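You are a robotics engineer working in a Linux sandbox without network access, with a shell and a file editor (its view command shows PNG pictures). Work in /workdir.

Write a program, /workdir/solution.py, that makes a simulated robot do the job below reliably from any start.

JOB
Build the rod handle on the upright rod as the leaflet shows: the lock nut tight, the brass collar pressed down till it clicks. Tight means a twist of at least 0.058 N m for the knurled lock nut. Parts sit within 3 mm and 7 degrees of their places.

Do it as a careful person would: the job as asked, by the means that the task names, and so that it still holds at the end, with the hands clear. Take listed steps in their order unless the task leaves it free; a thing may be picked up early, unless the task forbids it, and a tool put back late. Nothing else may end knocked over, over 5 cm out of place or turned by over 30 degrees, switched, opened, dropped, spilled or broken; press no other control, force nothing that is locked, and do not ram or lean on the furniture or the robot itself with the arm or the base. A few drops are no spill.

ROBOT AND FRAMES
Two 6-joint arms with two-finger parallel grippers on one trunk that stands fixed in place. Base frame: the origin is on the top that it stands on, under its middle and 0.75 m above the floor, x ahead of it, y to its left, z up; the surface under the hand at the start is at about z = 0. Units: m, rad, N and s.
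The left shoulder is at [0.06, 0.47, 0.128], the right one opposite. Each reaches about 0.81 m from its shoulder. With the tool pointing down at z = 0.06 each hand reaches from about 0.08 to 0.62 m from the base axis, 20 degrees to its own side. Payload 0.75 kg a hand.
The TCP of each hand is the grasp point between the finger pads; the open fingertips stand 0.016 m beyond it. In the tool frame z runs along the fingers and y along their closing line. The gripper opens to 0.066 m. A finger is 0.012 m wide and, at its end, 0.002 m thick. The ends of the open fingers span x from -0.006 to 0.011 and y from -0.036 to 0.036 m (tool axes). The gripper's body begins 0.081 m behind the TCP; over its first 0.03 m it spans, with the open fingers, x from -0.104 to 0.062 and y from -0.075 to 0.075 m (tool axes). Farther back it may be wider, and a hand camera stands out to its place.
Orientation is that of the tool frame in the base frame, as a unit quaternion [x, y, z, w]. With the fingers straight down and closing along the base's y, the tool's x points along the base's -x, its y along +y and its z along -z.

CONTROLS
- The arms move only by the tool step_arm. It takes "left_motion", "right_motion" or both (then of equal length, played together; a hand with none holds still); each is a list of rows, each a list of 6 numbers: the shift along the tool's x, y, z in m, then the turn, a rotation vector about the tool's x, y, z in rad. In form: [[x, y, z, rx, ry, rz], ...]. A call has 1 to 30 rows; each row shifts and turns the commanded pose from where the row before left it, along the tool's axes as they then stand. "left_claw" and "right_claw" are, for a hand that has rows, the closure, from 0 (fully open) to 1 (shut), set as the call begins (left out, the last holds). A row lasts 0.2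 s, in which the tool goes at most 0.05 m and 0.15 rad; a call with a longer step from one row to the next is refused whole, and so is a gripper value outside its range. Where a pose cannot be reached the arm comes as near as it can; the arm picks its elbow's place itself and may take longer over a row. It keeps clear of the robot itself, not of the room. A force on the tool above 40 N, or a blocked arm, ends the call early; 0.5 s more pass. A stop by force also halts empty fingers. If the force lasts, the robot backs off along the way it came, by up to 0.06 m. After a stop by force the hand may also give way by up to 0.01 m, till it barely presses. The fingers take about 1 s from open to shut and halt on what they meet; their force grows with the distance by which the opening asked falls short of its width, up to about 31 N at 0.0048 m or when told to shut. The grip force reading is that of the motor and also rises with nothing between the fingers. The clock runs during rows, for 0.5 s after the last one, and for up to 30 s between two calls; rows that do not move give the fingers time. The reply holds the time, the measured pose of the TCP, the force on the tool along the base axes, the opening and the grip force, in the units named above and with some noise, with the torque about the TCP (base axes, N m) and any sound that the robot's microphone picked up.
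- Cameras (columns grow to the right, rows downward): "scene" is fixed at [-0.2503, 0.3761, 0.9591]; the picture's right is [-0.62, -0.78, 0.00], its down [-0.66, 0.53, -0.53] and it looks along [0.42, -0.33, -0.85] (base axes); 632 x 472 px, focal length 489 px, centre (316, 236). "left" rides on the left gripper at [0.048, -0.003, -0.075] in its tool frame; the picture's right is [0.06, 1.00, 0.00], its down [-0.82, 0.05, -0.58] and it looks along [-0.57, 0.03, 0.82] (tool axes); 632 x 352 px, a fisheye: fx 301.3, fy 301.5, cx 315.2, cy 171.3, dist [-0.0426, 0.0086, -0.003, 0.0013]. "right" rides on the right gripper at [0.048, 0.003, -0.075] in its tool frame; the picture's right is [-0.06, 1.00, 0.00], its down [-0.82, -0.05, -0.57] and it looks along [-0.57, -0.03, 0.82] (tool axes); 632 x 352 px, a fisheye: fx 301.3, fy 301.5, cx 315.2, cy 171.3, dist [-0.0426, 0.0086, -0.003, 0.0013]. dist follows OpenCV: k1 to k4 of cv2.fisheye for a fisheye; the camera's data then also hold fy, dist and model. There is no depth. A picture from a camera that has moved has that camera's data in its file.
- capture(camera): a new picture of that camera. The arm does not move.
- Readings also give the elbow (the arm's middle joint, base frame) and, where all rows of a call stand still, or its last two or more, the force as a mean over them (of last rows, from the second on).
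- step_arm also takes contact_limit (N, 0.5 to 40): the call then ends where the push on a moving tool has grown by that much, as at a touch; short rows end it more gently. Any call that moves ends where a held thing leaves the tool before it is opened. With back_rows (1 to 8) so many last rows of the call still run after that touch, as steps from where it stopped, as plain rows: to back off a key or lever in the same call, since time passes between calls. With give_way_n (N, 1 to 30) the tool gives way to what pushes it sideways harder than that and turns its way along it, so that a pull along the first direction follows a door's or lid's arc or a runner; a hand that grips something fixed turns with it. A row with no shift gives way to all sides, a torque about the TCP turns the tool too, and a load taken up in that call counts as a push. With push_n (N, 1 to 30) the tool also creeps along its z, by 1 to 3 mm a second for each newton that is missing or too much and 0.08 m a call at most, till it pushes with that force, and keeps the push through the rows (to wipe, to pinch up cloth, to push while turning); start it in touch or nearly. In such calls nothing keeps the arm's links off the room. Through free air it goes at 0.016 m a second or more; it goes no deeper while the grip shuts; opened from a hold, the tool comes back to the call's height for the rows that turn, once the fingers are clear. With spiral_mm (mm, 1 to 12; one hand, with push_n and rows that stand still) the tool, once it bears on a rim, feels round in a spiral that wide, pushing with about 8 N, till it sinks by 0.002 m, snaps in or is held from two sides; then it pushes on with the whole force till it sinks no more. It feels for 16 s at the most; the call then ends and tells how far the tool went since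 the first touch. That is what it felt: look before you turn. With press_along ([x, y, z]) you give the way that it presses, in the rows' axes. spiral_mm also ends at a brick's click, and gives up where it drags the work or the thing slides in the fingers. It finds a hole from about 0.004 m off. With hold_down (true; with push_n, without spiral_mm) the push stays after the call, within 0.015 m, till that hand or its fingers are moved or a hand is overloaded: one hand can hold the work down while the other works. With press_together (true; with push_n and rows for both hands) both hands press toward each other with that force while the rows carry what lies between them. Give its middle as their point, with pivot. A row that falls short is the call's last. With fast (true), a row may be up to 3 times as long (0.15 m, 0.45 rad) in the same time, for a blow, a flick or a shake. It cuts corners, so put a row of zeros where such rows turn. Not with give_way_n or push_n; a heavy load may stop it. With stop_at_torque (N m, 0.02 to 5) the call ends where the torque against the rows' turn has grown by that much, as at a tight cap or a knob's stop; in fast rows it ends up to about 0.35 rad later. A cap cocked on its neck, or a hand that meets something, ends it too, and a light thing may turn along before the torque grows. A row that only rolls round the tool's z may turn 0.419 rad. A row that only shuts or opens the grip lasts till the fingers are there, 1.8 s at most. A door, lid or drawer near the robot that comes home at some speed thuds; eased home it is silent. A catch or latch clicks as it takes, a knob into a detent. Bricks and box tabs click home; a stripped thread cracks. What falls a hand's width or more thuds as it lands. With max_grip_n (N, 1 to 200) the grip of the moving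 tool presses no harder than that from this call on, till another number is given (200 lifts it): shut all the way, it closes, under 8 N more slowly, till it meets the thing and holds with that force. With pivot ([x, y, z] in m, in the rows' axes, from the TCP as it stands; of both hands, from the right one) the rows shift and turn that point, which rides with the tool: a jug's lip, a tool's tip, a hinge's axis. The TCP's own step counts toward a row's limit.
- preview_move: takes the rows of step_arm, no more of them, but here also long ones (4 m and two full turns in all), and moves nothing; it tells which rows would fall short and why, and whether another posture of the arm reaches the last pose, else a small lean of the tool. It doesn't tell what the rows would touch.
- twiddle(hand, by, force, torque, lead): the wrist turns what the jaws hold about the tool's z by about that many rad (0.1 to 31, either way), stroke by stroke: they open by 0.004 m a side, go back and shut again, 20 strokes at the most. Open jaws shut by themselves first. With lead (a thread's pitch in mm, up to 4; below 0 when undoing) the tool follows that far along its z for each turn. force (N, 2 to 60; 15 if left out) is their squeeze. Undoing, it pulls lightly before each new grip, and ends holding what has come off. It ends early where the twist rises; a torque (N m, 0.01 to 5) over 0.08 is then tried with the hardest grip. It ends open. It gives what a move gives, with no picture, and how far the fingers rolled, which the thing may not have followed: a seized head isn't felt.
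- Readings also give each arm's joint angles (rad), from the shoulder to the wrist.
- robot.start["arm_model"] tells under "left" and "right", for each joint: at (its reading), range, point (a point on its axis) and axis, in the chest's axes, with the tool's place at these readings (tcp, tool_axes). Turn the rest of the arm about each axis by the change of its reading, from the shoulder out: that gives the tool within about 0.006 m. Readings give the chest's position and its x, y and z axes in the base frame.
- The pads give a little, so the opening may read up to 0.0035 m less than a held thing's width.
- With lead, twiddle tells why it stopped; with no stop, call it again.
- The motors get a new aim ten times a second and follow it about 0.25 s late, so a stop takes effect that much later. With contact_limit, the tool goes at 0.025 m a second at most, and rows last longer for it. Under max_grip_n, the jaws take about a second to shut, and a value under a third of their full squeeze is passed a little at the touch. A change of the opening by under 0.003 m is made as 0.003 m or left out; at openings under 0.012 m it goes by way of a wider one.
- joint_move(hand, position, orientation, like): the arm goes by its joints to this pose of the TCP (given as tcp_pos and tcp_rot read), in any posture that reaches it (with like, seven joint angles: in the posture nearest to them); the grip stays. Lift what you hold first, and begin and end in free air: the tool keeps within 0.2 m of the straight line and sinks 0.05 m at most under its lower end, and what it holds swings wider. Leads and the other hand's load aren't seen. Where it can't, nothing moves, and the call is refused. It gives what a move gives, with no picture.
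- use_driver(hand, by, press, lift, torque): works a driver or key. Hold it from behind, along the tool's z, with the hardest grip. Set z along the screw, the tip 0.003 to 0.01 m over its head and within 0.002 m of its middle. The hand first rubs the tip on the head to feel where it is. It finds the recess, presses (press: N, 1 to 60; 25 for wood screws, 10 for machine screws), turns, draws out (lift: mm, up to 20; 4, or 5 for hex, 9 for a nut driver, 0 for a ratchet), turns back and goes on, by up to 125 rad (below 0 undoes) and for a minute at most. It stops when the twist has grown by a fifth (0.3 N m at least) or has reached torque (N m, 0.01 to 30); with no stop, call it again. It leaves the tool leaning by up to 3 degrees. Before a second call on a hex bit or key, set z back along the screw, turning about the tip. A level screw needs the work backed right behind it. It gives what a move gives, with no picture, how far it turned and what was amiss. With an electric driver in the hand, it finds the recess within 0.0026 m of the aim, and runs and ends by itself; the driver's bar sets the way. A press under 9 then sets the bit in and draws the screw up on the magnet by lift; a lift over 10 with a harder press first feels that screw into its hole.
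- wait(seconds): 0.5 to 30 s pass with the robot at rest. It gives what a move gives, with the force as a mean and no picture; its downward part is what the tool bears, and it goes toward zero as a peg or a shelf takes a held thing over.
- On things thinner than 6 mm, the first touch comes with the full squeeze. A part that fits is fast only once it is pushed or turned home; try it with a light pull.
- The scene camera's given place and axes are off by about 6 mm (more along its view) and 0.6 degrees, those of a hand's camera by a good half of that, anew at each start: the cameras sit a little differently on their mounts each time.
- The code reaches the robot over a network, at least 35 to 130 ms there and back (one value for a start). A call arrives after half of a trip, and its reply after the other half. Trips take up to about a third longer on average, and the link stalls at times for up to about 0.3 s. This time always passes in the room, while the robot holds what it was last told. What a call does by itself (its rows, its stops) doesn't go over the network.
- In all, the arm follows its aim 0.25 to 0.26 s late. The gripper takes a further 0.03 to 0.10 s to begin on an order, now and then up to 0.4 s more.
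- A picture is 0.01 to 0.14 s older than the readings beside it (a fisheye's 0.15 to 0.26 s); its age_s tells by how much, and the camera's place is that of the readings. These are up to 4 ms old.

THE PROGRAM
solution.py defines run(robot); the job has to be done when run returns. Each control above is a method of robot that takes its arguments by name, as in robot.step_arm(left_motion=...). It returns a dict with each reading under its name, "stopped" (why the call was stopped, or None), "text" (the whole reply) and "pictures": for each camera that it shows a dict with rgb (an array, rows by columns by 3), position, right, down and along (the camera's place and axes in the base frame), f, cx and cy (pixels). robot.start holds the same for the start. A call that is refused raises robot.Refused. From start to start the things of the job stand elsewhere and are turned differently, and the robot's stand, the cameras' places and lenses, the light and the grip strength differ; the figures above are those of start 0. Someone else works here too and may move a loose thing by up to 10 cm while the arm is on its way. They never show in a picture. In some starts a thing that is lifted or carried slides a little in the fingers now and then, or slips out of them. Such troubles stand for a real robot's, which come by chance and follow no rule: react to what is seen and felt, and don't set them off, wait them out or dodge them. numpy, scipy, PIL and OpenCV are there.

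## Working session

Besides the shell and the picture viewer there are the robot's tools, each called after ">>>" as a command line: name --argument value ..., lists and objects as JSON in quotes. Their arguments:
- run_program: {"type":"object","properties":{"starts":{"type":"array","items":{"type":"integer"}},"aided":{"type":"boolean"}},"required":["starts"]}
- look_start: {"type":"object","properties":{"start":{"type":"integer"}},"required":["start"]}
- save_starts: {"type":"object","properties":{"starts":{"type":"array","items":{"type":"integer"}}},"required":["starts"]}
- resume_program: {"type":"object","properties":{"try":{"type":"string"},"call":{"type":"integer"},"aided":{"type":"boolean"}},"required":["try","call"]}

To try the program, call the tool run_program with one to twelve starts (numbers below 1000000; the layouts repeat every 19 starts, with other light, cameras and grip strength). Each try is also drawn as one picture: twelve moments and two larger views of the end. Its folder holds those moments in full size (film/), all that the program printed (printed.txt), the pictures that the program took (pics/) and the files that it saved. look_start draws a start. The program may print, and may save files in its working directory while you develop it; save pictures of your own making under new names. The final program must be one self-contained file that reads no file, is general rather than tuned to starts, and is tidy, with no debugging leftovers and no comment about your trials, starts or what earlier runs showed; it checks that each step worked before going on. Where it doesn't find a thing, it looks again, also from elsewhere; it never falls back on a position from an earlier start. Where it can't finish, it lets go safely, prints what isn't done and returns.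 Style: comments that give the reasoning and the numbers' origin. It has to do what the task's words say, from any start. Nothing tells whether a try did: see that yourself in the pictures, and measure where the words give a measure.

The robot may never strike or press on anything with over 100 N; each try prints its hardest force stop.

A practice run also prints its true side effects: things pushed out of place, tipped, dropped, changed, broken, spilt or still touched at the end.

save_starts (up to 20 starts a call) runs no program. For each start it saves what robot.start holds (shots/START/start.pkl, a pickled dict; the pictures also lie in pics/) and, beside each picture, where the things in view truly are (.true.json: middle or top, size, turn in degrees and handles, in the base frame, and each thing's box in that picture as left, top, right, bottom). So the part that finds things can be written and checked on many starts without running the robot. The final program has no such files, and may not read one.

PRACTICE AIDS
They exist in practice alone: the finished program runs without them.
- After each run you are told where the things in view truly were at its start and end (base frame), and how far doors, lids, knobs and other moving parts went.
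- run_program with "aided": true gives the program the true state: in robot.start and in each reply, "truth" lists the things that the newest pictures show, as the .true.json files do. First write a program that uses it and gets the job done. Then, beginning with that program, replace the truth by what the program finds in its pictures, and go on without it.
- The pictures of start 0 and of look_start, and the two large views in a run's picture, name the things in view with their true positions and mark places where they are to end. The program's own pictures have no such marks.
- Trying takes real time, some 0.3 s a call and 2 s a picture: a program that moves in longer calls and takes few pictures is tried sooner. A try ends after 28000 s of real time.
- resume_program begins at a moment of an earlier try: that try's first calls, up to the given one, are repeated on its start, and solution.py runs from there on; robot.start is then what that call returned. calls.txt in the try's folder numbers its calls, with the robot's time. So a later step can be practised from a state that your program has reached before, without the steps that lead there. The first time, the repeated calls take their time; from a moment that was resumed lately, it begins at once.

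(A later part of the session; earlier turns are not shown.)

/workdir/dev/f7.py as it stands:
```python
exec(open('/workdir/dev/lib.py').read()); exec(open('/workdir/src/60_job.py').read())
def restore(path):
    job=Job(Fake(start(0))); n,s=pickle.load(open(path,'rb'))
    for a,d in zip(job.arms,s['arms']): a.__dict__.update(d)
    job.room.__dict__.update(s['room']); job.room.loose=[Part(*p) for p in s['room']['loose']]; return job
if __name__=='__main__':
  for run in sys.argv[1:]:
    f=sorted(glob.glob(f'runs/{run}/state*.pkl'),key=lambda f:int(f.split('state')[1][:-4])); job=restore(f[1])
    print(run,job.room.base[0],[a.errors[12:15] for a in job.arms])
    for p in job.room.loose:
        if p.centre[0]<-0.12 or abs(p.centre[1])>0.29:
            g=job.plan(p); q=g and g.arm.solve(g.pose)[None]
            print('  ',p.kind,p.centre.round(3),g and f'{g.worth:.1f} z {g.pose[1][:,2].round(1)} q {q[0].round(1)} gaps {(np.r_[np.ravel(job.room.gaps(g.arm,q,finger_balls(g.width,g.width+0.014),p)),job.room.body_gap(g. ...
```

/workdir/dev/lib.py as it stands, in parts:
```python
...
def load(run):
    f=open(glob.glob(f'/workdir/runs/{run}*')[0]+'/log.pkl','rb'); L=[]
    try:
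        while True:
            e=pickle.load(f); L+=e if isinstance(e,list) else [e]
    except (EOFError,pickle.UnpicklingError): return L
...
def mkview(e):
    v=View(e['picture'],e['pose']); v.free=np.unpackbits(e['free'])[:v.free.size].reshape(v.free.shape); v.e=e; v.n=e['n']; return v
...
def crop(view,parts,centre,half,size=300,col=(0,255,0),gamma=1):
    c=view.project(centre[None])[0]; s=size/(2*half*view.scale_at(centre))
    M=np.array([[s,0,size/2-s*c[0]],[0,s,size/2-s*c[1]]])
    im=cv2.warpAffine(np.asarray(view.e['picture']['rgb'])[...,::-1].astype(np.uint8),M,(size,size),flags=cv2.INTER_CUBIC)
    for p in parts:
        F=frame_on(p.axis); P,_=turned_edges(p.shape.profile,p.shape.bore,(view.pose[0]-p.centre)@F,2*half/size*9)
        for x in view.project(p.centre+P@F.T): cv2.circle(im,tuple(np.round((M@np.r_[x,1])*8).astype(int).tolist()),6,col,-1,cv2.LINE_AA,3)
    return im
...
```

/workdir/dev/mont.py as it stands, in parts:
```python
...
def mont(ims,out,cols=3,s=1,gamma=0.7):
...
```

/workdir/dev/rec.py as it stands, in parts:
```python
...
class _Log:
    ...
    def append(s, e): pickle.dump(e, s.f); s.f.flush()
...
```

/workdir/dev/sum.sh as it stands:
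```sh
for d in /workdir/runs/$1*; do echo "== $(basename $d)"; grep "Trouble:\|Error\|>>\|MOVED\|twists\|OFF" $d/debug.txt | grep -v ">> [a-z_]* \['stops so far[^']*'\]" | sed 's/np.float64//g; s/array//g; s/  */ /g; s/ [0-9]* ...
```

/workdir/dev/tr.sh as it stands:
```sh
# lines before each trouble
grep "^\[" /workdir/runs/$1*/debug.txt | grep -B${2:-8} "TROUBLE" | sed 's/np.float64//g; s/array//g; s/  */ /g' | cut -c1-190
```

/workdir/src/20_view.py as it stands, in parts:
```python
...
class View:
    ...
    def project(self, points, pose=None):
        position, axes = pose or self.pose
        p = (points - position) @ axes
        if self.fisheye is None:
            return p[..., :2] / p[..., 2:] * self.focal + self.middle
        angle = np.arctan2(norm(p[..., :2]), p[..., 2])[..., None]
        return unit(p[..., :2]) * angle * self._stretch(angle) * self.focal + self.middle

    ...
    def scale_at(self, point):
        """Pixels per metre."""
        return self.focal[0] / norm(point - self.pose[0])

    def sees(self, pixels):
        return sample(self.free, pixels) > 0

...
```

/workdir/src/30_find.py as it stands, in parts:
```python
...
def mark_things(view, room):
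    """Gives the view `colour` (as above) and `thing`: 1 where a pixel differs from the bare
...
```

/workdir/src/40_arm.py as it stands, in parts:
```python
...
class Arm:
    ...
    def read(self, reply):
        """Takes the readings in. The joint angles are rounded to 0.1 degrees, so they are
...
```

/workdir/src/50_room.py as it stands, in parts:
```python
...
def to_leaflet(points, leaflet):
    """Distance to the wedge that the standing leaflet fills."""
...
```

>>> run_program --starts '[39,40,41,46,47,53,54,56]' --aided true

```text
start 39: the program ran to its end; ended at 2251 s after 1602 calls; force stops 0; side effects: none; picture: runs/026_start39/film.png
truly, at the start (base frame, m): rubber butt ring middle [0.101, 0.233, 0.016], turned -26.0 degrees; pale cork ring middle [0.056, 0.12, 0.013], turned 31.0 degrees; pale cork ring middle [0.342, 0.314, 0.006], turned -86.0 degrees; dark cork ring middle [0.207, 0.247, 0.016], turned -88.0 degrees; pale cork ring middle [0.209, -0.156, 0.016], turned -63.0 degrees; dark cork ring middle [0.021, 0.205, 0.006], turned 45.0 degrees; reel seat middle [0.225, -0.251, 0.043], turned 108.0 degrees; sliding hood middle [0.169, -0.244, 0.017], turned -2.0 degrees; dark cork ring middle [0.272, 0.07, 0.016], turned -110.0 degrees; pale cork ring middle [0.085, 0.326, 0.006], turned 10.0 degrees; cork nose cone middle [0.31, -0.056, 0.017], turned 29.0 degrees; knurled lock nut middle [0.065, -0.232, 0.016], turned 106.0 degrees; brass collar middle [0.12, -0.252, 0.015], turned -118.0 degrees; rod stand middle [0.183, 0.0, 0.125], turned -90.0 degrees; rod work board middle [0.183, 0.0, 0.008], turned -90.0 degrees; leaflet middle [0.471, -0.283, 0.133], turned -87.0 degrees
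truly, at the end (base frame, m): rubber butt ring middle [0.182, 0.0, 0.042], turned 79.0 degrees; pale cork ring middle [0.182, 0.0, 0.067], turned 83.0 degrees; pale cork ring middle [0.182, 0.0, 0.196], turned -40.0 degrees; dark cork ring middle [0.182, -0.001, 0.105], turned -54.0 degrees; pale cork ring middle [0.182, -0.001, 0.054], turned 55.0 degrees; dark cork ring middle [0.182, -0.001, 0.184], turned -110.0 degrees; reel seat middle [0.182, -0.001, 0.144], turned 74.0 degrees; sliding hood middle [0.182, -0.001, 0.156], turned -117.0 degrees; dark cork ring middle [0.182, -0.001, 0.08], turned -73.0 degrees; pale cork ring middle [0.182, -0.001, 0.092], turned -145.0 degrees; cork nose cone middle [0.354, -0.083, 0.013], turned 94.0 degrees; knurled lock nut middle [0.182, -0.001, 0.169], turned -159.0 degrees; brass collar middle [0.12, -0.252, 0.015], turned -118.0 degrees; leaflet middle [0.471, -0.283, 0.133], turned -87.0 degrees; paint box middle [0.449, -0.69, 0.008], turned -175.0 degrees
Trying again: simulated drop
Trying again: simulated drop
Trying again: the fingers did not get round the nut
Trying again: simulated drop
Trying again: no cork nose cone is to be seen
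Trying again: no cork nose cone is to be seen
Trying again: no cork nose cone is to be seen
Trying again: no cork nose cone is to be seen
Giving up: no cork nose cone is to be seen. Not done: the cork nose cone, the brass collar, pressing the collar home

start 40: the program ran to its end; ended at 1316 s after 969 calls; force stops 0; side effects: none; picture: runs/026_start40/film.png
truly, at the start (base frame, m): rubber butt ring middle [0.039, 0.327, 0.006], turned 87.0 degrees; pale cork ring middle [0.109, 0.16, 0.016], turned -84.0 degrees; pale cork ring middle [0.316, 0.246, 0.012], turned 43.0 degrees; dark cork ring middle [0.201, -0.116, 0.016], turned 32.0 degrees; pale cork ring middle [0.275, 0.089, 0.016], turned -50.0 degrees; dark cork ring middle [0.179, 0.154, 0.016], turned -23.0 degrees; reel seat middle [0.281, -0.006, 0.043], turned 151.0 degrees; sliding hood middle [0.103, -0.275, 0.017], turned -11.0 degrees; dark cork ring middle [0.334, 0.156, 0.006], turned -47.0 degrees; pale cork ring middle [0.031, 0.226, 0.006], turned 161.0 degrees; cork nose cone middle [0.274, -0.14, 0.02], turned 144.0 degrees; knurled lock nut middle [0.141, -0.202, 0.016], turned 14.0 degrees; brass collar middle [0.186, -0.226, 0.015], turned -95.0 degrees; rod stand middle [0.183, 0.0, 0.125], turned -90.0 degrees; rod work board middle [0.183, 0.0, 0.008], turned -90.0 degrees; leaflet middle [0.483, -0.265, 0.133], turned -85.0 degrees
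truly, at the end (base frame, m): rubber butt ring middle [0.183, 0.0, 0.042], turned -98.0 degrees; pale cork ring middle [0.183, 0.0, 0.054], turned -18.0 degrees; pale cork ring middle [0.183, 0.0, 0.092], turned -103.0 degrees; dark cork ring middle [0.183, -0.001, 0.08], turned -26.0 degrees; pale cork ring middle [0.183, 0.0, 0.196], turned -17.0 degrees; dark cork ring middle [0.183, 0.0, 0.184], turned 42.0 degrees; reel seat middle [0.183, 0.0, 0.144], turned 179.0 degrees; sliding hood middle [0.182, 0.0, 0.156], turned -90.0 degrees; dark cork ring middle [0.183, 0.0, 0.105], turned -19.0 degrees; pale cork ring middle [0.183, -0.001, 0.067], turned -2.0 degrees; cork nose cone middle [0.183, 0.0, 0.213], turned 141.0 degrees; knurled lock nut middle [0.183, 0.0, 0.169], turned -33.0 degrees; brass collar middle [0.183, 0.0, 0.228], turned -143.0 degrees; leaflet middle [0.483, -0.265, 0.133], turned -85.0 degrees; paint box middle [0.449, -0.69, 0.008], turned -175.0 degrees
Trying again: simulated drop
Trying again: simulated drop
Trying again: simulated drop
The handle is built.

start 41: the program ran to its end; ended at 1373 s after 991 calls; force stops 0; side effects: none; picture: runs/026_start41/film.png
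truly, at the start (base frame, m): rubber butt ring middle [0.137, 0.237, 0.016], turned -94.0 degrees; pale cork ring middle [0.027, -0.16, 0.006], turned 101.0 degrees; pale cork ring middle [0.312, 0.183, 0.012], turned 17.0 degrees; dark cork ring middle [0.085, 0.204, 0.016], turned -156.0 degrees; pale cork ring middle [0.333, 0.124, 0.006], turned -177.0 degrees; dark cork ring middle [0.116, 0.134, 0.016], turned 0.0 degrees; reel seat middle [0.253, -0.112, 0.043], turned -143.0 degrees; sliding hood middle [0.205, -0.267, 0.017], turned 57.0 degrees; dark cork ring middle [0.281, 0.008, 0.016], turned 148.0 degrees; pale cork ring middle [0.033, 0.326, 0.006], turned 41.0 degrees; cork nose cone middle [0.277, -0.183, 0.02], turned 100.0 degrees; knurled lock nut middle [0.139, -0.193, 0.016], turned 79.0 degrees; brass collar middle [0.022, -0.233, 0.005], turned 103.0 degrees; leaflet middle [0.483, -0.293, 0.133], turned -80.0 degrees; paint box middle [0.449, -0.69, 0.008], turned -175.0 degrees; art brush middle [0.636, -0.715, 0.125], turned -175.0 degrees
truly, at the end (base frame, m): rubber butt ring middle [0.183, 0.001, 0.042], turned -36.0 degrees; pale cork ring middle [0.183, 0.001, 0.054], turned -142.0 degrees; pale cork ring middle [0.183, 0.001, 0.092], turned -85.0 degrees; dark cork ring middle [0.183, 0.001, 0.184], turned -43.0 degrees; pale cork ring middle [0.183, 0.001, 0.196], turned 52.0 degrees; dark cork ring middle [0.183, 0.001, 0.105], turned 79.0 degrees; reel seat middle [0.183, 0.002, 0.144], turned -146.0 degrees; sliding hood middle [0.183, 0.002, 0.156], turned -20.0 degrees; dark cork ring middle [0.183, 0.001, 0.08], turned 178.0 degrees; pale cork ring middle [0.183, 0.001, 0.067], turned -147.0 degrees; cork nose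 cone middle [0.183, 0.001, 0.213], turned 92.0 degrees; knurled lock nut middle [0.183, 0.002, 0.169], turned 56.0 degrees; brass collar middle [0.183, 0.001, 0.228], turned -101.0 degrees; leaflet middle [0.483, -0.293, 0.133], turned -80.0 degrees; paint box middle [0.449, -0.69, 0.008], turned -175.0 degrees
Trying again: simulated drop
Trying again: the fingers did not get round the rubber butt ring
Trying again: simulated drop
Trying again: simulated drop
The handle is built.

start 46: the program ran to its end; ended at 1417 s after 1055 calls; force stops 0; side effects: none; picture: runs/026_start46/film.png
truly, at the start (base frame, m): rubber butt ring middle [0.097, 0.261, 0.016], turned -179.0 degrees; pale cork ring middle [0.122, 0.113, 0.016], turned -114.0 degrees; pale cork ring middle [0.28, 0.172, 0.016], turned 178.0 degrees; dark cork ring middle [0.021, 0.255, 0.006], turned 154.0 degrees; pale cork ring middle [0.332, 0.137, 0.006], turned -76.0 degrees; dark cork ring middle [0.018, 0.323, 0.006], turned 121.0 degrees; reel seat middle [0.209, -0.185, 0.043], turned 88.0 degrees; sliding hood middle [0.032, 0.164, 0.007], turned 36.0 degrees; dark cork ring middle [0.293, 0.065, 0.016], turned 94.0 degrees; pale cork ring middle [0.107, 0.173, 0.016], turned -92.0 degrees; cork nose cone middle [0.251, -0.263, 0.02], turned -126.0 degrees; knurled lock nut middle [0.127, -0.187, 0.016], turned 94.0 degrees; brass collar middle [0.182, -0.121, 0.015], turned -165.0 degrees; rod stand middle [0.183, 0.0, 0.125], turned -90.0 degrees; rod work board middle [0.183, 0.0, 0.008], turned -90.0 degrees; leaflet middle [0.508, -0.252, 0.133], turned -100.0 degrees
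truly, at the end (base frame, m): rubber butt ring middle [0.183, 0.0, 0.042], turned -101.0 degrees; pale cork ring middle [0.182, 0.0, 0.092], turned -39.0 degrees; pale cork ring middle [0.183, 0.0, 0.067], turned -133.0 degrees; dark cork ring middle [0.182, 0.0, 0.105], turned -46.0 degrees; pale cork ring middle [0.183, 0.0, 0.054], turned -50.0 degrees; dark cork ring middle [0.182, 0.0, 0.184], turned -78.0 degrees; reel seat middle [0.182, 0.0, 0.144], turned 19.0 degrees; sliding hood middle [0.182, 0.001, 0.156], turned 120.0 degrees; dark cork ring middle [0.183, 0.0, 0.08], turned 125.0 degrees; pale cork ring middle [0.182, 0.0, 0.196], turned -1.0 degrees; cork nose cone middle [0.182, 0.0, 0.213], turned 135.0 degrees; knurled lock nut middle [0.182, 0.0, 0.169], turned -64.0 degrees; brass collar middle [0.183, 0.0, 0.228], turned 140.0 degrees; leaflet middle [0.508, -0.252, 0.133], turned -100.0 degrees; paint box middle [0.449, -0.69, 0.008], turned -175.0 degrees
Trying again: simulated drop
Trying again: the sliding hood is not in its place
Trying again: simulated drop
Trying again: simulated drop
The handle is built.

start 47: the program ran to its end; ended at 1246 s after 940 calls; force stops 0; side effects: none; picture: runs/026_start47/film.png
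truly, at the start (base frame, m): rubber butt ring middle [0.208, 0.194, 0.016], turned -106.0 degrees; pale cork ring middle [0.151, 0.155, 0.016], turned -173.0 degrees; pale cork ring middle [0.277, 0.255, 0.016], turned -11.0 degrees; dark cork ring middle [0.034, 0.162, 0.006], turned 71.0 degrees; pale cork ring middle [0.335, 0.115, 0.006], turned 176.0 degrees; dark cork ring middle [0.088, 0.233, 0.016], turned -105.0 degrees; reel seat middle [0.285, -0.074, 0.043], turned 75.0 degrees; sliding hood middle [0.205, -0.253, 0.017], turned 115.0 degrees; dark cork ring middle [0.279, 0.077, 0.016], turned 3.0 degrees; pale cork ring middle [0.03, 0.324, 0.006], turned 59.0 degrees; cork nose cone middle [0.275, -0.208, 0.02], turned 70.0 degrees; knurled lock nut middle [0.097, -0.215, 0.016], turned -88.0 degrees; brass collar middle [0.205, -0.144, 0.015], turned -143.0 degrees; rod stand middle [0.183, 0.0, 0.125], turned -90.0 degrees; rod work board middle [0.183, 0.0, 0.008], turned -90.0 degrees; leaflet middle [0.478, -0.275, 0.133], turned -94.0 degrees
truly, at the end (base frame, m): rubber butt ring middle [0.183, -0.001, 0.042], turned -37.0 degrees; pale cork ring middle [0.183, 0.0, 0.054], turned -95.0 degrees; pale cork ring middle [0.183, -0.001, 0.067], turned 33.0 degrees; dark cork ring middle [0.183, -0.001, 0.105], turned -36.0 degrees; pale cork ring middle [0.183, 0.0, 0.196], turned -166.0 degrees; dark cork ring middle [0.183, -0.001, 0.08], turned 24.0 degrees; reel seat middle [0.183, -0.001, 0.144], turned 79.0 degrees; sliding hood middle [0.183, -0.002, 0.156], turned 46.0 degrees; dark cork ring middle [0.183, -0.001, 0.184], turned 36.0 degrees; pale cork ring middle [0.183, -0.001, 0.092], turned -120.0 degrees; cork nose cone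 middle [0.183, -0.001, 0.213], turned 74.0 degrees; knurled lock nut middle [0.183, -0.001, 0.169], turned 108.0 degrees; brass collar middle [0.183, -0.001, 0.228], turned 151.0 degrees; leaflet middle [0.478, -0.275, 0.133], turned -94.0 degrees; paint box middle [0.449, -0.69, 0.008], turned -175.0 degrees
Trying again: simulated drop
Trying again: simulated drop
Trying again: simulated drop
Trying again: the fingers did not get round the reel seat
The handle is built.

start 53: the program ran to its end; ended at 1421 s after 1004 calls; force stops 0; side effects: none; picture: runs/026_start53/film.png
truly, at the start (base frame, m): rubber butt ring middle [0.104, 0.21, 0.016], turned -120.0 degrees; pale cork ring middle [0.041, 0.195, 0.006], turned -20.0 degrees; pale cork ring middle [0.335, 0.061, 0.006], turned 113.0 degrees; dark cork ring middle [0.185, 0.278, 0.016], turned 148.0 degrees; pale cork ring middle [0.288, 0.288, 0.016], turned -128.0 degrees; dark cork ring middle [0.026, 0.284, 0.006], turned -19.0 degrees; reel seat middle [0.208, -0.256, 0.043], turned -162.0 degrees; sliding hood middle [0.156, -0.262, 0.017], turned -150.0 degrees; dark cork ring middle [0.283, 0.146, 0.016], turned -119.0 degrees; pale cork ring middle [0.028, 0.134, 0.006], turned -41.0 degrees; cork nose cone middle [0.281, -0.188, 0.02], turned 9.0 degrees; knurled lock nut middle [0.055, -0.226, 0.012], turned 180.0 degrees; brass collar middle [0.208, -0.161, 0.015], turned -128.0 degrees; rod stand middle [0.183, 0.0, 0.125], turned -90.0 degrees; rod work board middle [0.183, 0.0, 0.008], turned -90.0 degrees; leaflet middle [0.472, -0.233, 0.133], turned -82.0 degrees
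truly, at the end (base frame, m): rubber butt ring middle [0.183, 0.001, 0.042], turned -78.0 degrees; pale cork ring middle [0.183, 0.001, 0.092], turned -154.0 degrees; pale cork ring middle [0.184, 0.0, 0.054], turned 132.0 degrees; dark cork ring middle [0.184, 0.0, 0.079], turned -146.0 degrees; pale cork ring middle [0.183, 0.001, 0.067], turned -59.0 degrees; dark cork ring middle [0.183, 0.001, 0.105], turned 175.0 degrees; reel seat middle [0.183, 0.001, 0.144], turned 126.0 degrees; sliding hood middle [0.183, 0.0, 0.156], turned 160.0 degrees; dark cork ring middle [0.183, 0.001, 0.184], turned 54.0 degrees; pale cork ring middle [0.183, 0.0, 0.196], turned -140.0 degrees; cork nose cone middle [0.183, 0.001, 0.213], turned 10.0 degrees; knurled lock nut middle [0.183, 0.001, 0.169], turned -28.0 degrees; brass collar middle [0.183, 0.001, 0.228], turned -173.0 degrees; leaflet middle [0.472, -0.233, 0.133], turned -82.0 degrees; paint box middle [0.449, -0.69, 0.008], turned -175.0 degrees
Trying again: simulated drop
Trying again: simulated drop
Trying again: simulated drop
Trying again: the fingers did not get round the cork nose cone
The handle is built.

start 54: the program ran to its end; ended at 1353 s after 1079 calls; force stops 0; side effects: none; picture: runs/026_start54/film.png
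truly, at the start (base frame, m): rubber butt ring middle [0.03, -0.119, 0.006], turned -136.0 degrees; pale cork ring middle [0.176, 0.012, 0.016], turned 153.0 degrees; pale cork ring middle [0.309, 0.138, 0.014], turned 149.0 degrees; dark cork ring middle [0.208, 0.178, 0.016], turned 93.0 degrees; pale cork ring middle [0.225, 0.058, 0.016], turned 170.0 degrees; dark cork ring middle [0.112, 0.145, 0.016], turned 77.0 degrees; reel seat middle [0.386, -0.119, 0.012], turned 118.0 degrees; sliding hood middle [0.165, -0.305, 0.017], turned 73.0 degrees; dark cork ring middle [0.345, 0.001, 0.006], turned -21.0 degrees; pale cork ring middle [0.082, 0.094, 0.016], turned -41.0 degrees; cork nose cone middle [0.242, -0.252, 0.02], turned 11.0 degrees; knurled lock nut middle [0.118, -0.296, 0.016], turned 159.0 degrees; brass collar middle [0.147, -0.353, 0.015], turned -4.0 degrees; steel parts dish middle [0.629, 0.5, 0.021], turned 90.0 degrees; leaflet middle [0.511, -0.354, 0.133], turned -87.0 degrees; rod stand middle [0.183, -0.1, 0.125], turned -90.0 degrees
truly, at the end (base frame, m): rubber butt ring middle [0.183, -0.101, 0.042], turned -62.0 degrees; pale cork ring middle [0.182, -0.101, 0.092], turned 100.0 degrees; pale cork ring middle [0.183, -0.101, 0.196], turned 46.0 degrees; dark cork ring middle [0.183, -0.101, 0.184], turned 176.0 degrees; pale cork ring middle [0.183, -0.101, 0.054], turned 144.0 degrees; dark cork ring middle [0.183, -0.101, 0.105], turned 176.0 degrees; reel seat middle [0.183, -0.101, 0.144], turned -151.0 degrees; sliding hood middle [0.182, -0.101, 0.156], turned 6.0 degrees; dark cork ring middle [0.182, -0.101, 0.08], turned -14.0 degrees; pale cork ring middle [0.182, -0.101, 0.067], turned 41.0 degrees; cork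 nose cone middle [0.182, -0.101, 0.213], turned -7.0 degrees; knurled lock nut middle [0.183, -0.101, 0.169], turned 153.0 degrees; brass collar middle [0.183, -0.101, 0.228], turned -82.0 degrees; leaflet middle [0.511, -0.354, 0.133], turned -87.0 degrees
Trying again: the dark cork ring is no longer where it was
Trying again: simulated drop
Trying again: simulated drop
Trying again: simulated drop
The handle is built.

start 56: the program ran to its end; ended at 1322 s after 968 calls; force stops 0; side effects: none; picture: runs/026_start56/film.png
truly, at the start (base frame, m): rubber butt ring middle [0.018, 0.303, 0.006], turned -152.0 degrees; pale cork ring middle [0.175, 0.241, 0.016], turned 91.0 degrees; pale cork ring middle [0.243, 0.222, 0.016], turned -79.0 degrees; dark cork ring middle [0.086, 0.164, 0.016], turned -143.0 degrees; pale cork ring middle [0.345, 0.151, 0.006], turned 130.0 degrees; dark cork ring middle [0.086, 0.3, 0.012], turned 82.0 degrees; reel seat middle [0.302, -0.17, 0.043], turned -117.0 degrees; sliding hood middle [0.031, -0.13, 0.007], turned 96.0 degrees; dark cork ring middle [0.343, 0.005, 0.006], turned -169.0 degrees; pale cork ring middle [0.025, 0.181, 0.006], turned -67.0 degrees; cork nose cone middle [0.213, -0.226, 0.02], turned 87.0 degrees; knurled lock nut middle [0.083, -0.17, 0.016], turned -76.0 degrees; brass collar middle [0.135, -0.179, 0.015], turned -172.0 degrees; rod stand middle [0.183, 0.0, 0.125], turned -90.0 degrees; rod work board middle [0.183, 0.0, 0.008], turned -90.0 degrees; leaflet middle [0.514, -0.269, 0.133], turned -81.0 degrees
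truly, at the end (base frame, m): rubber butt ring middle [0.183, 0.0, 0.042], turned 29.0 degrees; pale cork ring middle [0.183, 0.0, 0.067], turned 175.0 degrees; pale cork ring middle [0.183, 0.0, 0.054], turned -20.0 degrees; dark cork ring middle [0.183, 0.0, 0.105], turned -53.0 degrees; pale cork ring middle [0.184, 0.001, 0.196], turned -5.0 degrees; dark cork ring middle [0.183, 0.0, 0.184], turned -115.0 degrees; reel seat middle [0.183, 0.0, 0.144], turned -133.0 degrees; sliding hood middle [0.183, 0.0, 0.156], turned 144.0 degrees; dark cork ring middle [0.184, 0.0, 0.08], turned -159.0 degrees; pale cork ring middle [0.183, 0.0, 0.092], turned 163.0 degrees; cork nose cone middle [0.184, 0.0, 0.213], turned 17.0 degrees; knurled lock nut middle [0.183, 0.0, 0.169], turned -92.0 degrees; brass collar middle [0.183, 0.0, 0.228], turned 101.0 degrees; leaflet middle [0.514, -0.269, 0.133], turned -81.0 degrees; paint box middle [0.449, -0.69, 0.008], turned -175.0 degrees
Trying again: simulated drop
Trying again: simulated drop
Trying again: simulated drop
The handle is built.
```

```bash
cd /workdir; for d in runs/026*; do echo "== $d $(grep -c OFF $d/debug.txt)"; grep "DROP \|twists" $d/debug.txt | sed 's/  */ /g; s/ [0-9]*s [0-9]*r\]/]/' | tr '\n' ' '; echo; grep "SINGLED" $d/debug.txt | sed 's/  */ /g; s/ [0-9]*s [0-9]*r\]/]/' | awk '$(NF-2)>45'; done; sh dev/tr.sh 026_start39 3 | grep -B3 TROUBLE | grep -v "look\|--" | head -14
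```

```text
== runs/026_start39 3
[119] DROP pale [0.1556 0.223 0.084 ] [536] DROP nut [-0.1175 -0.2308 0.0953] [776] twists [0.19, 0.19, 0.2, 0.15] [957] DROP cone [ 0.1673 -0.0601 0.1681] 
== runs/026_start40 3
[118] DROP pale [0.0768 0.0505 0.1568] [460] DROP nut [-0.0383 -0.1983 0.0547] [658] twists [0.11, 0.16, 0.22, 0.18] [829] DROP collar [ 0.0041 -0.2226 0.0546] 
== runs/026_start41 4
[81] DROP rubber [-0.0071 0.0993 0.1399] [235] DROP pale [0.1199 0.088 0.1017] [580] DROP nut [ 0.0051 -0.0895 0.153 ] [781] twists [0.19, 0.2, 0.15, 0.25] 
[840] SINGLED pale [135.1 87.8 12.7] tilt 91.0 score 1.27 err [ 0.1 0.8 -1.3] true tilt 90 yaw -90.0
== runs/026_start46 1
[407] DROP hood [-0.099 0.1613 0.1179] [666] twists [0.19, 0.2, 0.18, 0.22] [781] DROP cone [ 0.071 -0.2619 0.057 ] [916] DROP collar [ 0.0458 -0.0939 0.1217] 
[483] SINGLED hood [-97.6 141.6 22.1] tilt 90.0 score 1.34 err [-0.6 -1.4 -1.9] true tilt 90 yaw -39.0
== runs/026_start47 4
[119] DROP pale [0.1542 0.1099 0.0462] [243] DROP dark [0.0961 0.0772 0.0576] [410] DROP seat [ 0.0999 -0.075 0.0541] [674] twists [0.11, 0.16, 0.15, 0.16] 
== runs/026_start53 3
[78] DROP rubber [-0.0778 0.207 0.0953] [296] DROP dark [0.0626 0.0711 0.1636] [511] DROP hood [-0.0243 -0.2577 0.0547] [703] twists [0.04, 0.05, 0.08, 0.06] [772] twists [0.17, 0.16, 0.22, 0.19] 
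[791] SINGLED dark [88.8 98.9 14.7] tilt 0.0 score 1.72 err [-0.2 0.9 -1.3] true tilt 180 yaw 20.0
== runs/026_start54 7
[479] DROP nut [-0.0586 -0.1917 0.0586] [693] twists [0.24, 0.18, 0.19, 0.17] [815] DROP cone [ 0.0654 -0.1595 0.0592] [947] DROP collar [-0.0322 -0.247 0.0546] 
[363] SINGLED seat [203.5 -17.2 10.7] tilt 92.8 score 1.48 err [ 0.5 1.8 -1.3] true tilt 94 yaw 118.0
== runs/026_start56 2
[119] DROP pale [0.1325 0.107 0.0976] [406] DROP hood [-0.1523 -0.1335 0.0428] [545] DROP nut [-0.0213 -0.1139 0.1132] [714] twists [0.08, 0.06, 0.08, 0.08] [744] twists [0.02, 0.14, 0.06, 0.08] [758] twists [0.2, 0.18, 0.18, 0.13] 
[118 173s 663r] measure moved 0.6 lean 45 op 28.7 pale [160.1 314.8 48.8] tilt 0.0 score 0.80 err [ 0.1 0.8 -0.2] true tilt 0 yaw -85.0
[119 174s 666r] DROP pale [0.1556 0.223 0.084 ]
[121 178s 670r] TROUBLE Traceback (most recent call last):
[535 679s 2548r] measure moved 0.8 lean 45 op 26.7 nut [-118. -231.5 60.6] tilt 0.6 score 0.63 err [-0. 0.5 0.6] true tilt 1 yaw 106.0
[536 680s 2551r] DROP nut [-0.1175 -0.2308 0.0953]
[537 681s 2553r] >> step_arm ['heard: thud']
[538 683s 2555r] TROUBLE Traceback (most recent call last):
[687 884s 3027r] stroke -0.5989107005430989 None 0.0273 [-0.31, -0.01, 0.04]
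[694 891s 3061r] settle OFF 5.8 [-0.2 0.9 4.2]
[694 891s 3061r] TROUBLE Traceback (most recent call last):
[956 1253s 4273r] measure moved 0.7 lean 45 op 29.0 cone [127.5 -51.7 59.9] tilt 37.7 score 0.64 err [-1.5 0.3 -0.1] true tilt 37 yaw 20.0
[957 1255s 4279r] DROP cone [ 0.1673 -0.0601 0.1681]
[958 1257s 4283r] >> step_arm ['heard: thud']
[959 1259s 4289r] TROUBLE Traceback (most recent call last):
```

```bash
cd /workdir && cat > dev/g1.py <<'EOF'
exec(open('/workdir/dev/f7.py').read().split("if __name__")[0])
L=load('026_start39'); f=sorted(glob.glob(f'runs/026_start39/state*.pkl'),key=lambda f:int(f.split('state')[1][:-4])); job=restore(f[-1]); n0=int(f[-1].split('state')[1][:-4])
c=np.array([0.354-0.182,-0.082,0.013])
V=[mkview(e) for e in L if e['call']=='view' and n0+22<e['n']<n0+150]
print([t for t in V[10].e['truth'] if 'cone' in t['name']], job.room.leaflet, to_leaflet(c,job.room.leaflet))
ims=[]
for v in V:
    if v.sees(v.project(c[None]))[0] and v.scale_at(c)>800:
        mark_things(v,job.room); a=crop(v,[],c,0.05,200); v.e=dict(picture=dict(rgb=np.dstack([(v.thing+1)*127]*3))); ims.append(np.vstack([a,crop(v,[],c,0.05,200)]))
print(len(ims)); mont(ims[:7],'v/a.png',7,1,0.8)
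EOF
rm -f v/a.png; python3 dev/g1.py
```

```text
[{'name': 'cork nose cone', 'centre': [0.354, -0.083, 0.013], 'size': [0.03, 0.029, 0.02], 'yaw': 94.0, 'tilt': 113, 'foot_top_z': [-0.004, 0.03]}] (array([ 0.1905, -0.2891,  0.    ]), array([0.9979, 0.0654, 0.    ])) 0.009446306472333892
9
```

View /workdir/v/a.png

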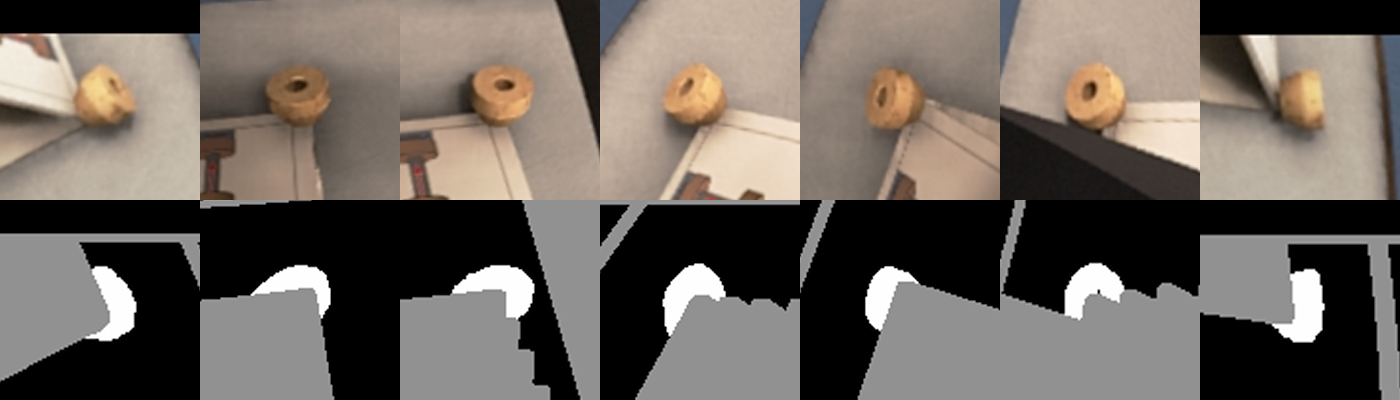

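```bash
cd /workdir && for d in runs/02[246]*; do echo -n "${d:5} "; grep "stroke\|twists" $d/debug.txt | sed 's/.*twists//; s/.*stroke \([-0-9]*\.[0-9]\)[0-9]* stopped.*/S\1/; s/.*stroke.*None.*, \([-0-9.]*\)\]/\1/; s/0\.\([0-9]\)/.\1/g' | tr '\n' ' ' | sed 's/,//g'; echo; done; grep -h "OFF" runs/026*/debug.txt | sed 's/  */ /g; s/ [0-9]*s [0-9]*r\]/]/; s/settle OFF//' | tr '\n' ' '
```

```text
022_start38 .0 .06 .05 .02 .06 .04 S.0  [.12 .16 .15 .14] 
022_start42 -.03 .03 .03 .03 .04 .04 S-.0  [.09 .14 .19 .15] 
022_start43 .03 .02 .01 .06 .04 -.01 S1.4  [.2 .23 .16 .13] 
022_start48 .05 .05 .01 .05 .06 .02 S.2  [.16 .17 .16 .15] 
022_start49 .07 .0 .02 .03 .03 .02 S1.2  [.11 .12 .16 .12] 
022_start50 .03 -.01 .02 -.01 .03 -.03 S-.0  [.14 .19 .18 .22] 
024_start39 .04 .03 .04 .01 .01 .04 .07 S1.3  [.16 .15 .16 .16] 
024_start40 
024_start41 .02 .04 .05 .04 .03 .06 .03 S.7  [.17 .14 .16 .15] 
024_start44 .04 .03 .03 .05 .02 .01 .03 .05 .03 S.9  [.14 .11 .11 .19] 
024_start45 .04 .02 .03 .05 .06 .03 S1.4  [.17 .13 .17 .2] 
024_start51 .08 .04 .02 .0 .05 .03 S.6  [.14 .16 .17 .21] 
024_start52 .03 .01 .03 -.03 -.02 .04 S.1  [.14 .17 .17 .16] 
024_start55 .04 .06 .06 .04 .04 .02 S1.4  [.11 .13 .14 .12] 
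026_start39 .04 .04 .02 .04 .01 .02 .06 S.9  [.19 .19 .2 .15] 
026_start40 .03 .06 .03 -.01 -.01 .03 S1.5  [.11 .16 .22 .18] 
026_start41 .02 .04 .07 .02 .03 .04 S.1  [.19 .2 .15 .25] 
026_start46 .07 .03 .07 .03 .02 .04 S1.0  [.19 .2 .18 .22] 
026_start47 -.01 .05 .05 .0 .01 .03 S-.1  [.11 .16 .15 .16] 
026_start53 S1.7  [.04 .05 .08 .06] .05 -.03 .07 .07 -.01 .03 S-.1  [.17 .16 .22 .19] 
026_start54 .08 -.01 .02 .03 .05 .11 .04 S.9  [.24 .18 .19 .17] 
026_start56 .04 .03 .03 S1.4  [.08 .06 .08 .08] .03 .07 S1.7  [.02 .14 .06 .08] S-.3  [.2 .18 .18 .13] 
[457]  3.9 [-3.6 1.9 3.5] [685]  2.0 [0.2 0.4 2.5] [694]  5.8 [-0.2 0.9 4.2] [291]  3.9 [ 1.6 -2.6 2.9] [768]  3.8 [-1.9 -1.4 -1. ] [775]  3.6 [ 0.8 1.4 -2.5] [165]  4.6 [-1. -0.7 5.8] [260]  3.6 [ 0.3 0.6 -2.6] [492]  3.7 [-0.1 2.7 5. ] [709]  5.0 [ 1.3 -2.2 1.2] [396]  1.6 [ 1. -0.2 -2.5] [400]  1.8 [-1.4 0.6 -2.6] [405]  3.7 [ 2. 0.3 -3.3] [435]  4.0 [-2.5 -0.5 -5.3] [456]  2.8 [ 1.3 0.9 -2.2] [713]  5.1 [ 1.3 -0.3 -2.4] [837]  0.9 [ 0.8 0.1 -2.5] [887]  4.0 [-1.3 0.7 -5.5] [70]  1.9 [ 0.6 0.1 -2.9] [117]  0.9 [-0. -0.7 -2.8] [160]  0.0 [ 0.8 0.5 -2.8] [717]  0.0 [ 0.2 -1.1 2.3] [757]  0.0 [-0.6 -0.3 2.4] [911]  3.7 [-3.7 0.5 -0.6] [935]  0.0 [ 0.4 -0.2 2.9] [182]  0.0 [-0. 0.2 2.8] [394]  1.1 [-0.1 0. -2.5] 
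```

```bash
cd /workdir && for r in 41 47 53 46; do grep -B1000 "Trouble: the [fs]" runs/026_start$r/debug.txt | grep "^\[" | tail -7 | sed 's/np.float64//g; s/array//g; s/  */ /g; s/ [0-9]*s [0-9]*r\]/]/' | cut -c1-170; echo; done
```

```text
[155] SINGLED rubber [ -8. 101. 18.] tilt 0.0 score 1.75 err [1. 0. 2.] true tilt 0 yaw -46.0
[155] plan rubber [-0.008 0.101 0.018] ('left', (-1.1), ([-0.7 , 0.1 , -0.71]), ([1. , 0.6, 1.6, 0.6, 1.6, 0.7]))
[158] look left matches 132 corr [0.5 0.6 0. ] [-0.06 0.08 0.11]
[160] settle 1.1 [ 0.5 -0.4 1.2]
[162] look left matches 105 corr [ 0.3 -1. 0.2] [ 0.12 0.11 -0.05]
[165] settle OFF 4.6 [-1. -0.7 5.8]
[165] TROUBLE Traceback (most recent call last):

[429] look left matches 137 corr [ 0.1 -0.3 -0.6] [ 0.1 0.04 -0.02]
[429] stock [('seat', 1.61)] 6
[429] SINGLED seat [101.8 -75.9 42.4] tilt 0.0 score 1.61 err [-0.2 0.1 -0.6] true tilt 0 yaw 87.0
[429] plan seat [ 0.1018 -0.0759 0.0424] ('left', (-1.0), ([-0.14, -0.69, -0.71]), ([1. , 0.6, 1.5, 1. , 0.6, 1.7]))
[432] look left matches 111 corr [-0.2 -0.1 0.2] [-0.03 0.09 -0.04]
[435] settle OFF 4.0 [-2.5 -0.5 -5.3]
[435] TROUBLE Traceback (most recent call last):

[880] look left matches 135 corr [-0.8 -0.5 0.4] [-0.07 0.16 -0.06]
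[880] stock [('cone', 1.58)] 2
[880] SINGLED cone [ 98. -187.6 21.7] tilt 0.0 score 1.58 err [-0. 1.4 1.7] true tilt 0 yaw 9.0
[880] plan cone [ 0.098 -0.1876 0.0217] ('left', (-1.5), ([-0.02, -0.71, -0.71]), ([1.1, 0.9, 1. , 0.6, 0.6, 2.2]))
[883] look left matches 104 corr [-1.2 -0.9 0.2] [-0.09 0.13 0.02]
[887] settle OFF 4.0 [-1.3 0.7 -5.5]
[887] TROUBLE Traceback (most recent call last):

[519] measure moved 0.1 lean 60 op 25.3 hood [ -0.1 -0.1 175.9] tilt 0.6 score 0.46 err [-0.1 -1.1 -0.1] true tilt 179 yaw 114.0
[524] look left matches 281 corr [-0.6 0.7 0.2] [ 0.05 -0.02 -0.04]
[524] on rod [(0.42, 0), (0.33, 72), (0.29, 12), (0.27, 2), (0.24, 70), (0.24, 5), (0.23, 14), (0.19, 9)]
[528] look left matches 218 corr [0.2 0.1 0.2] [-0.04 0.14 -0.18]
[528] on rod [(0.38, -1), (0.31, 12), (0.28, 72), (0.27, 2), (0.26, 72), (0.2, 69), (0.2, 10), (0.2, 6)]
[528] STACK hood None [('hood', ([ 0., 0., 156.]), 180, [0.149, 0.163])]
[528] TROUBLE Traceback (most recent call last):
```

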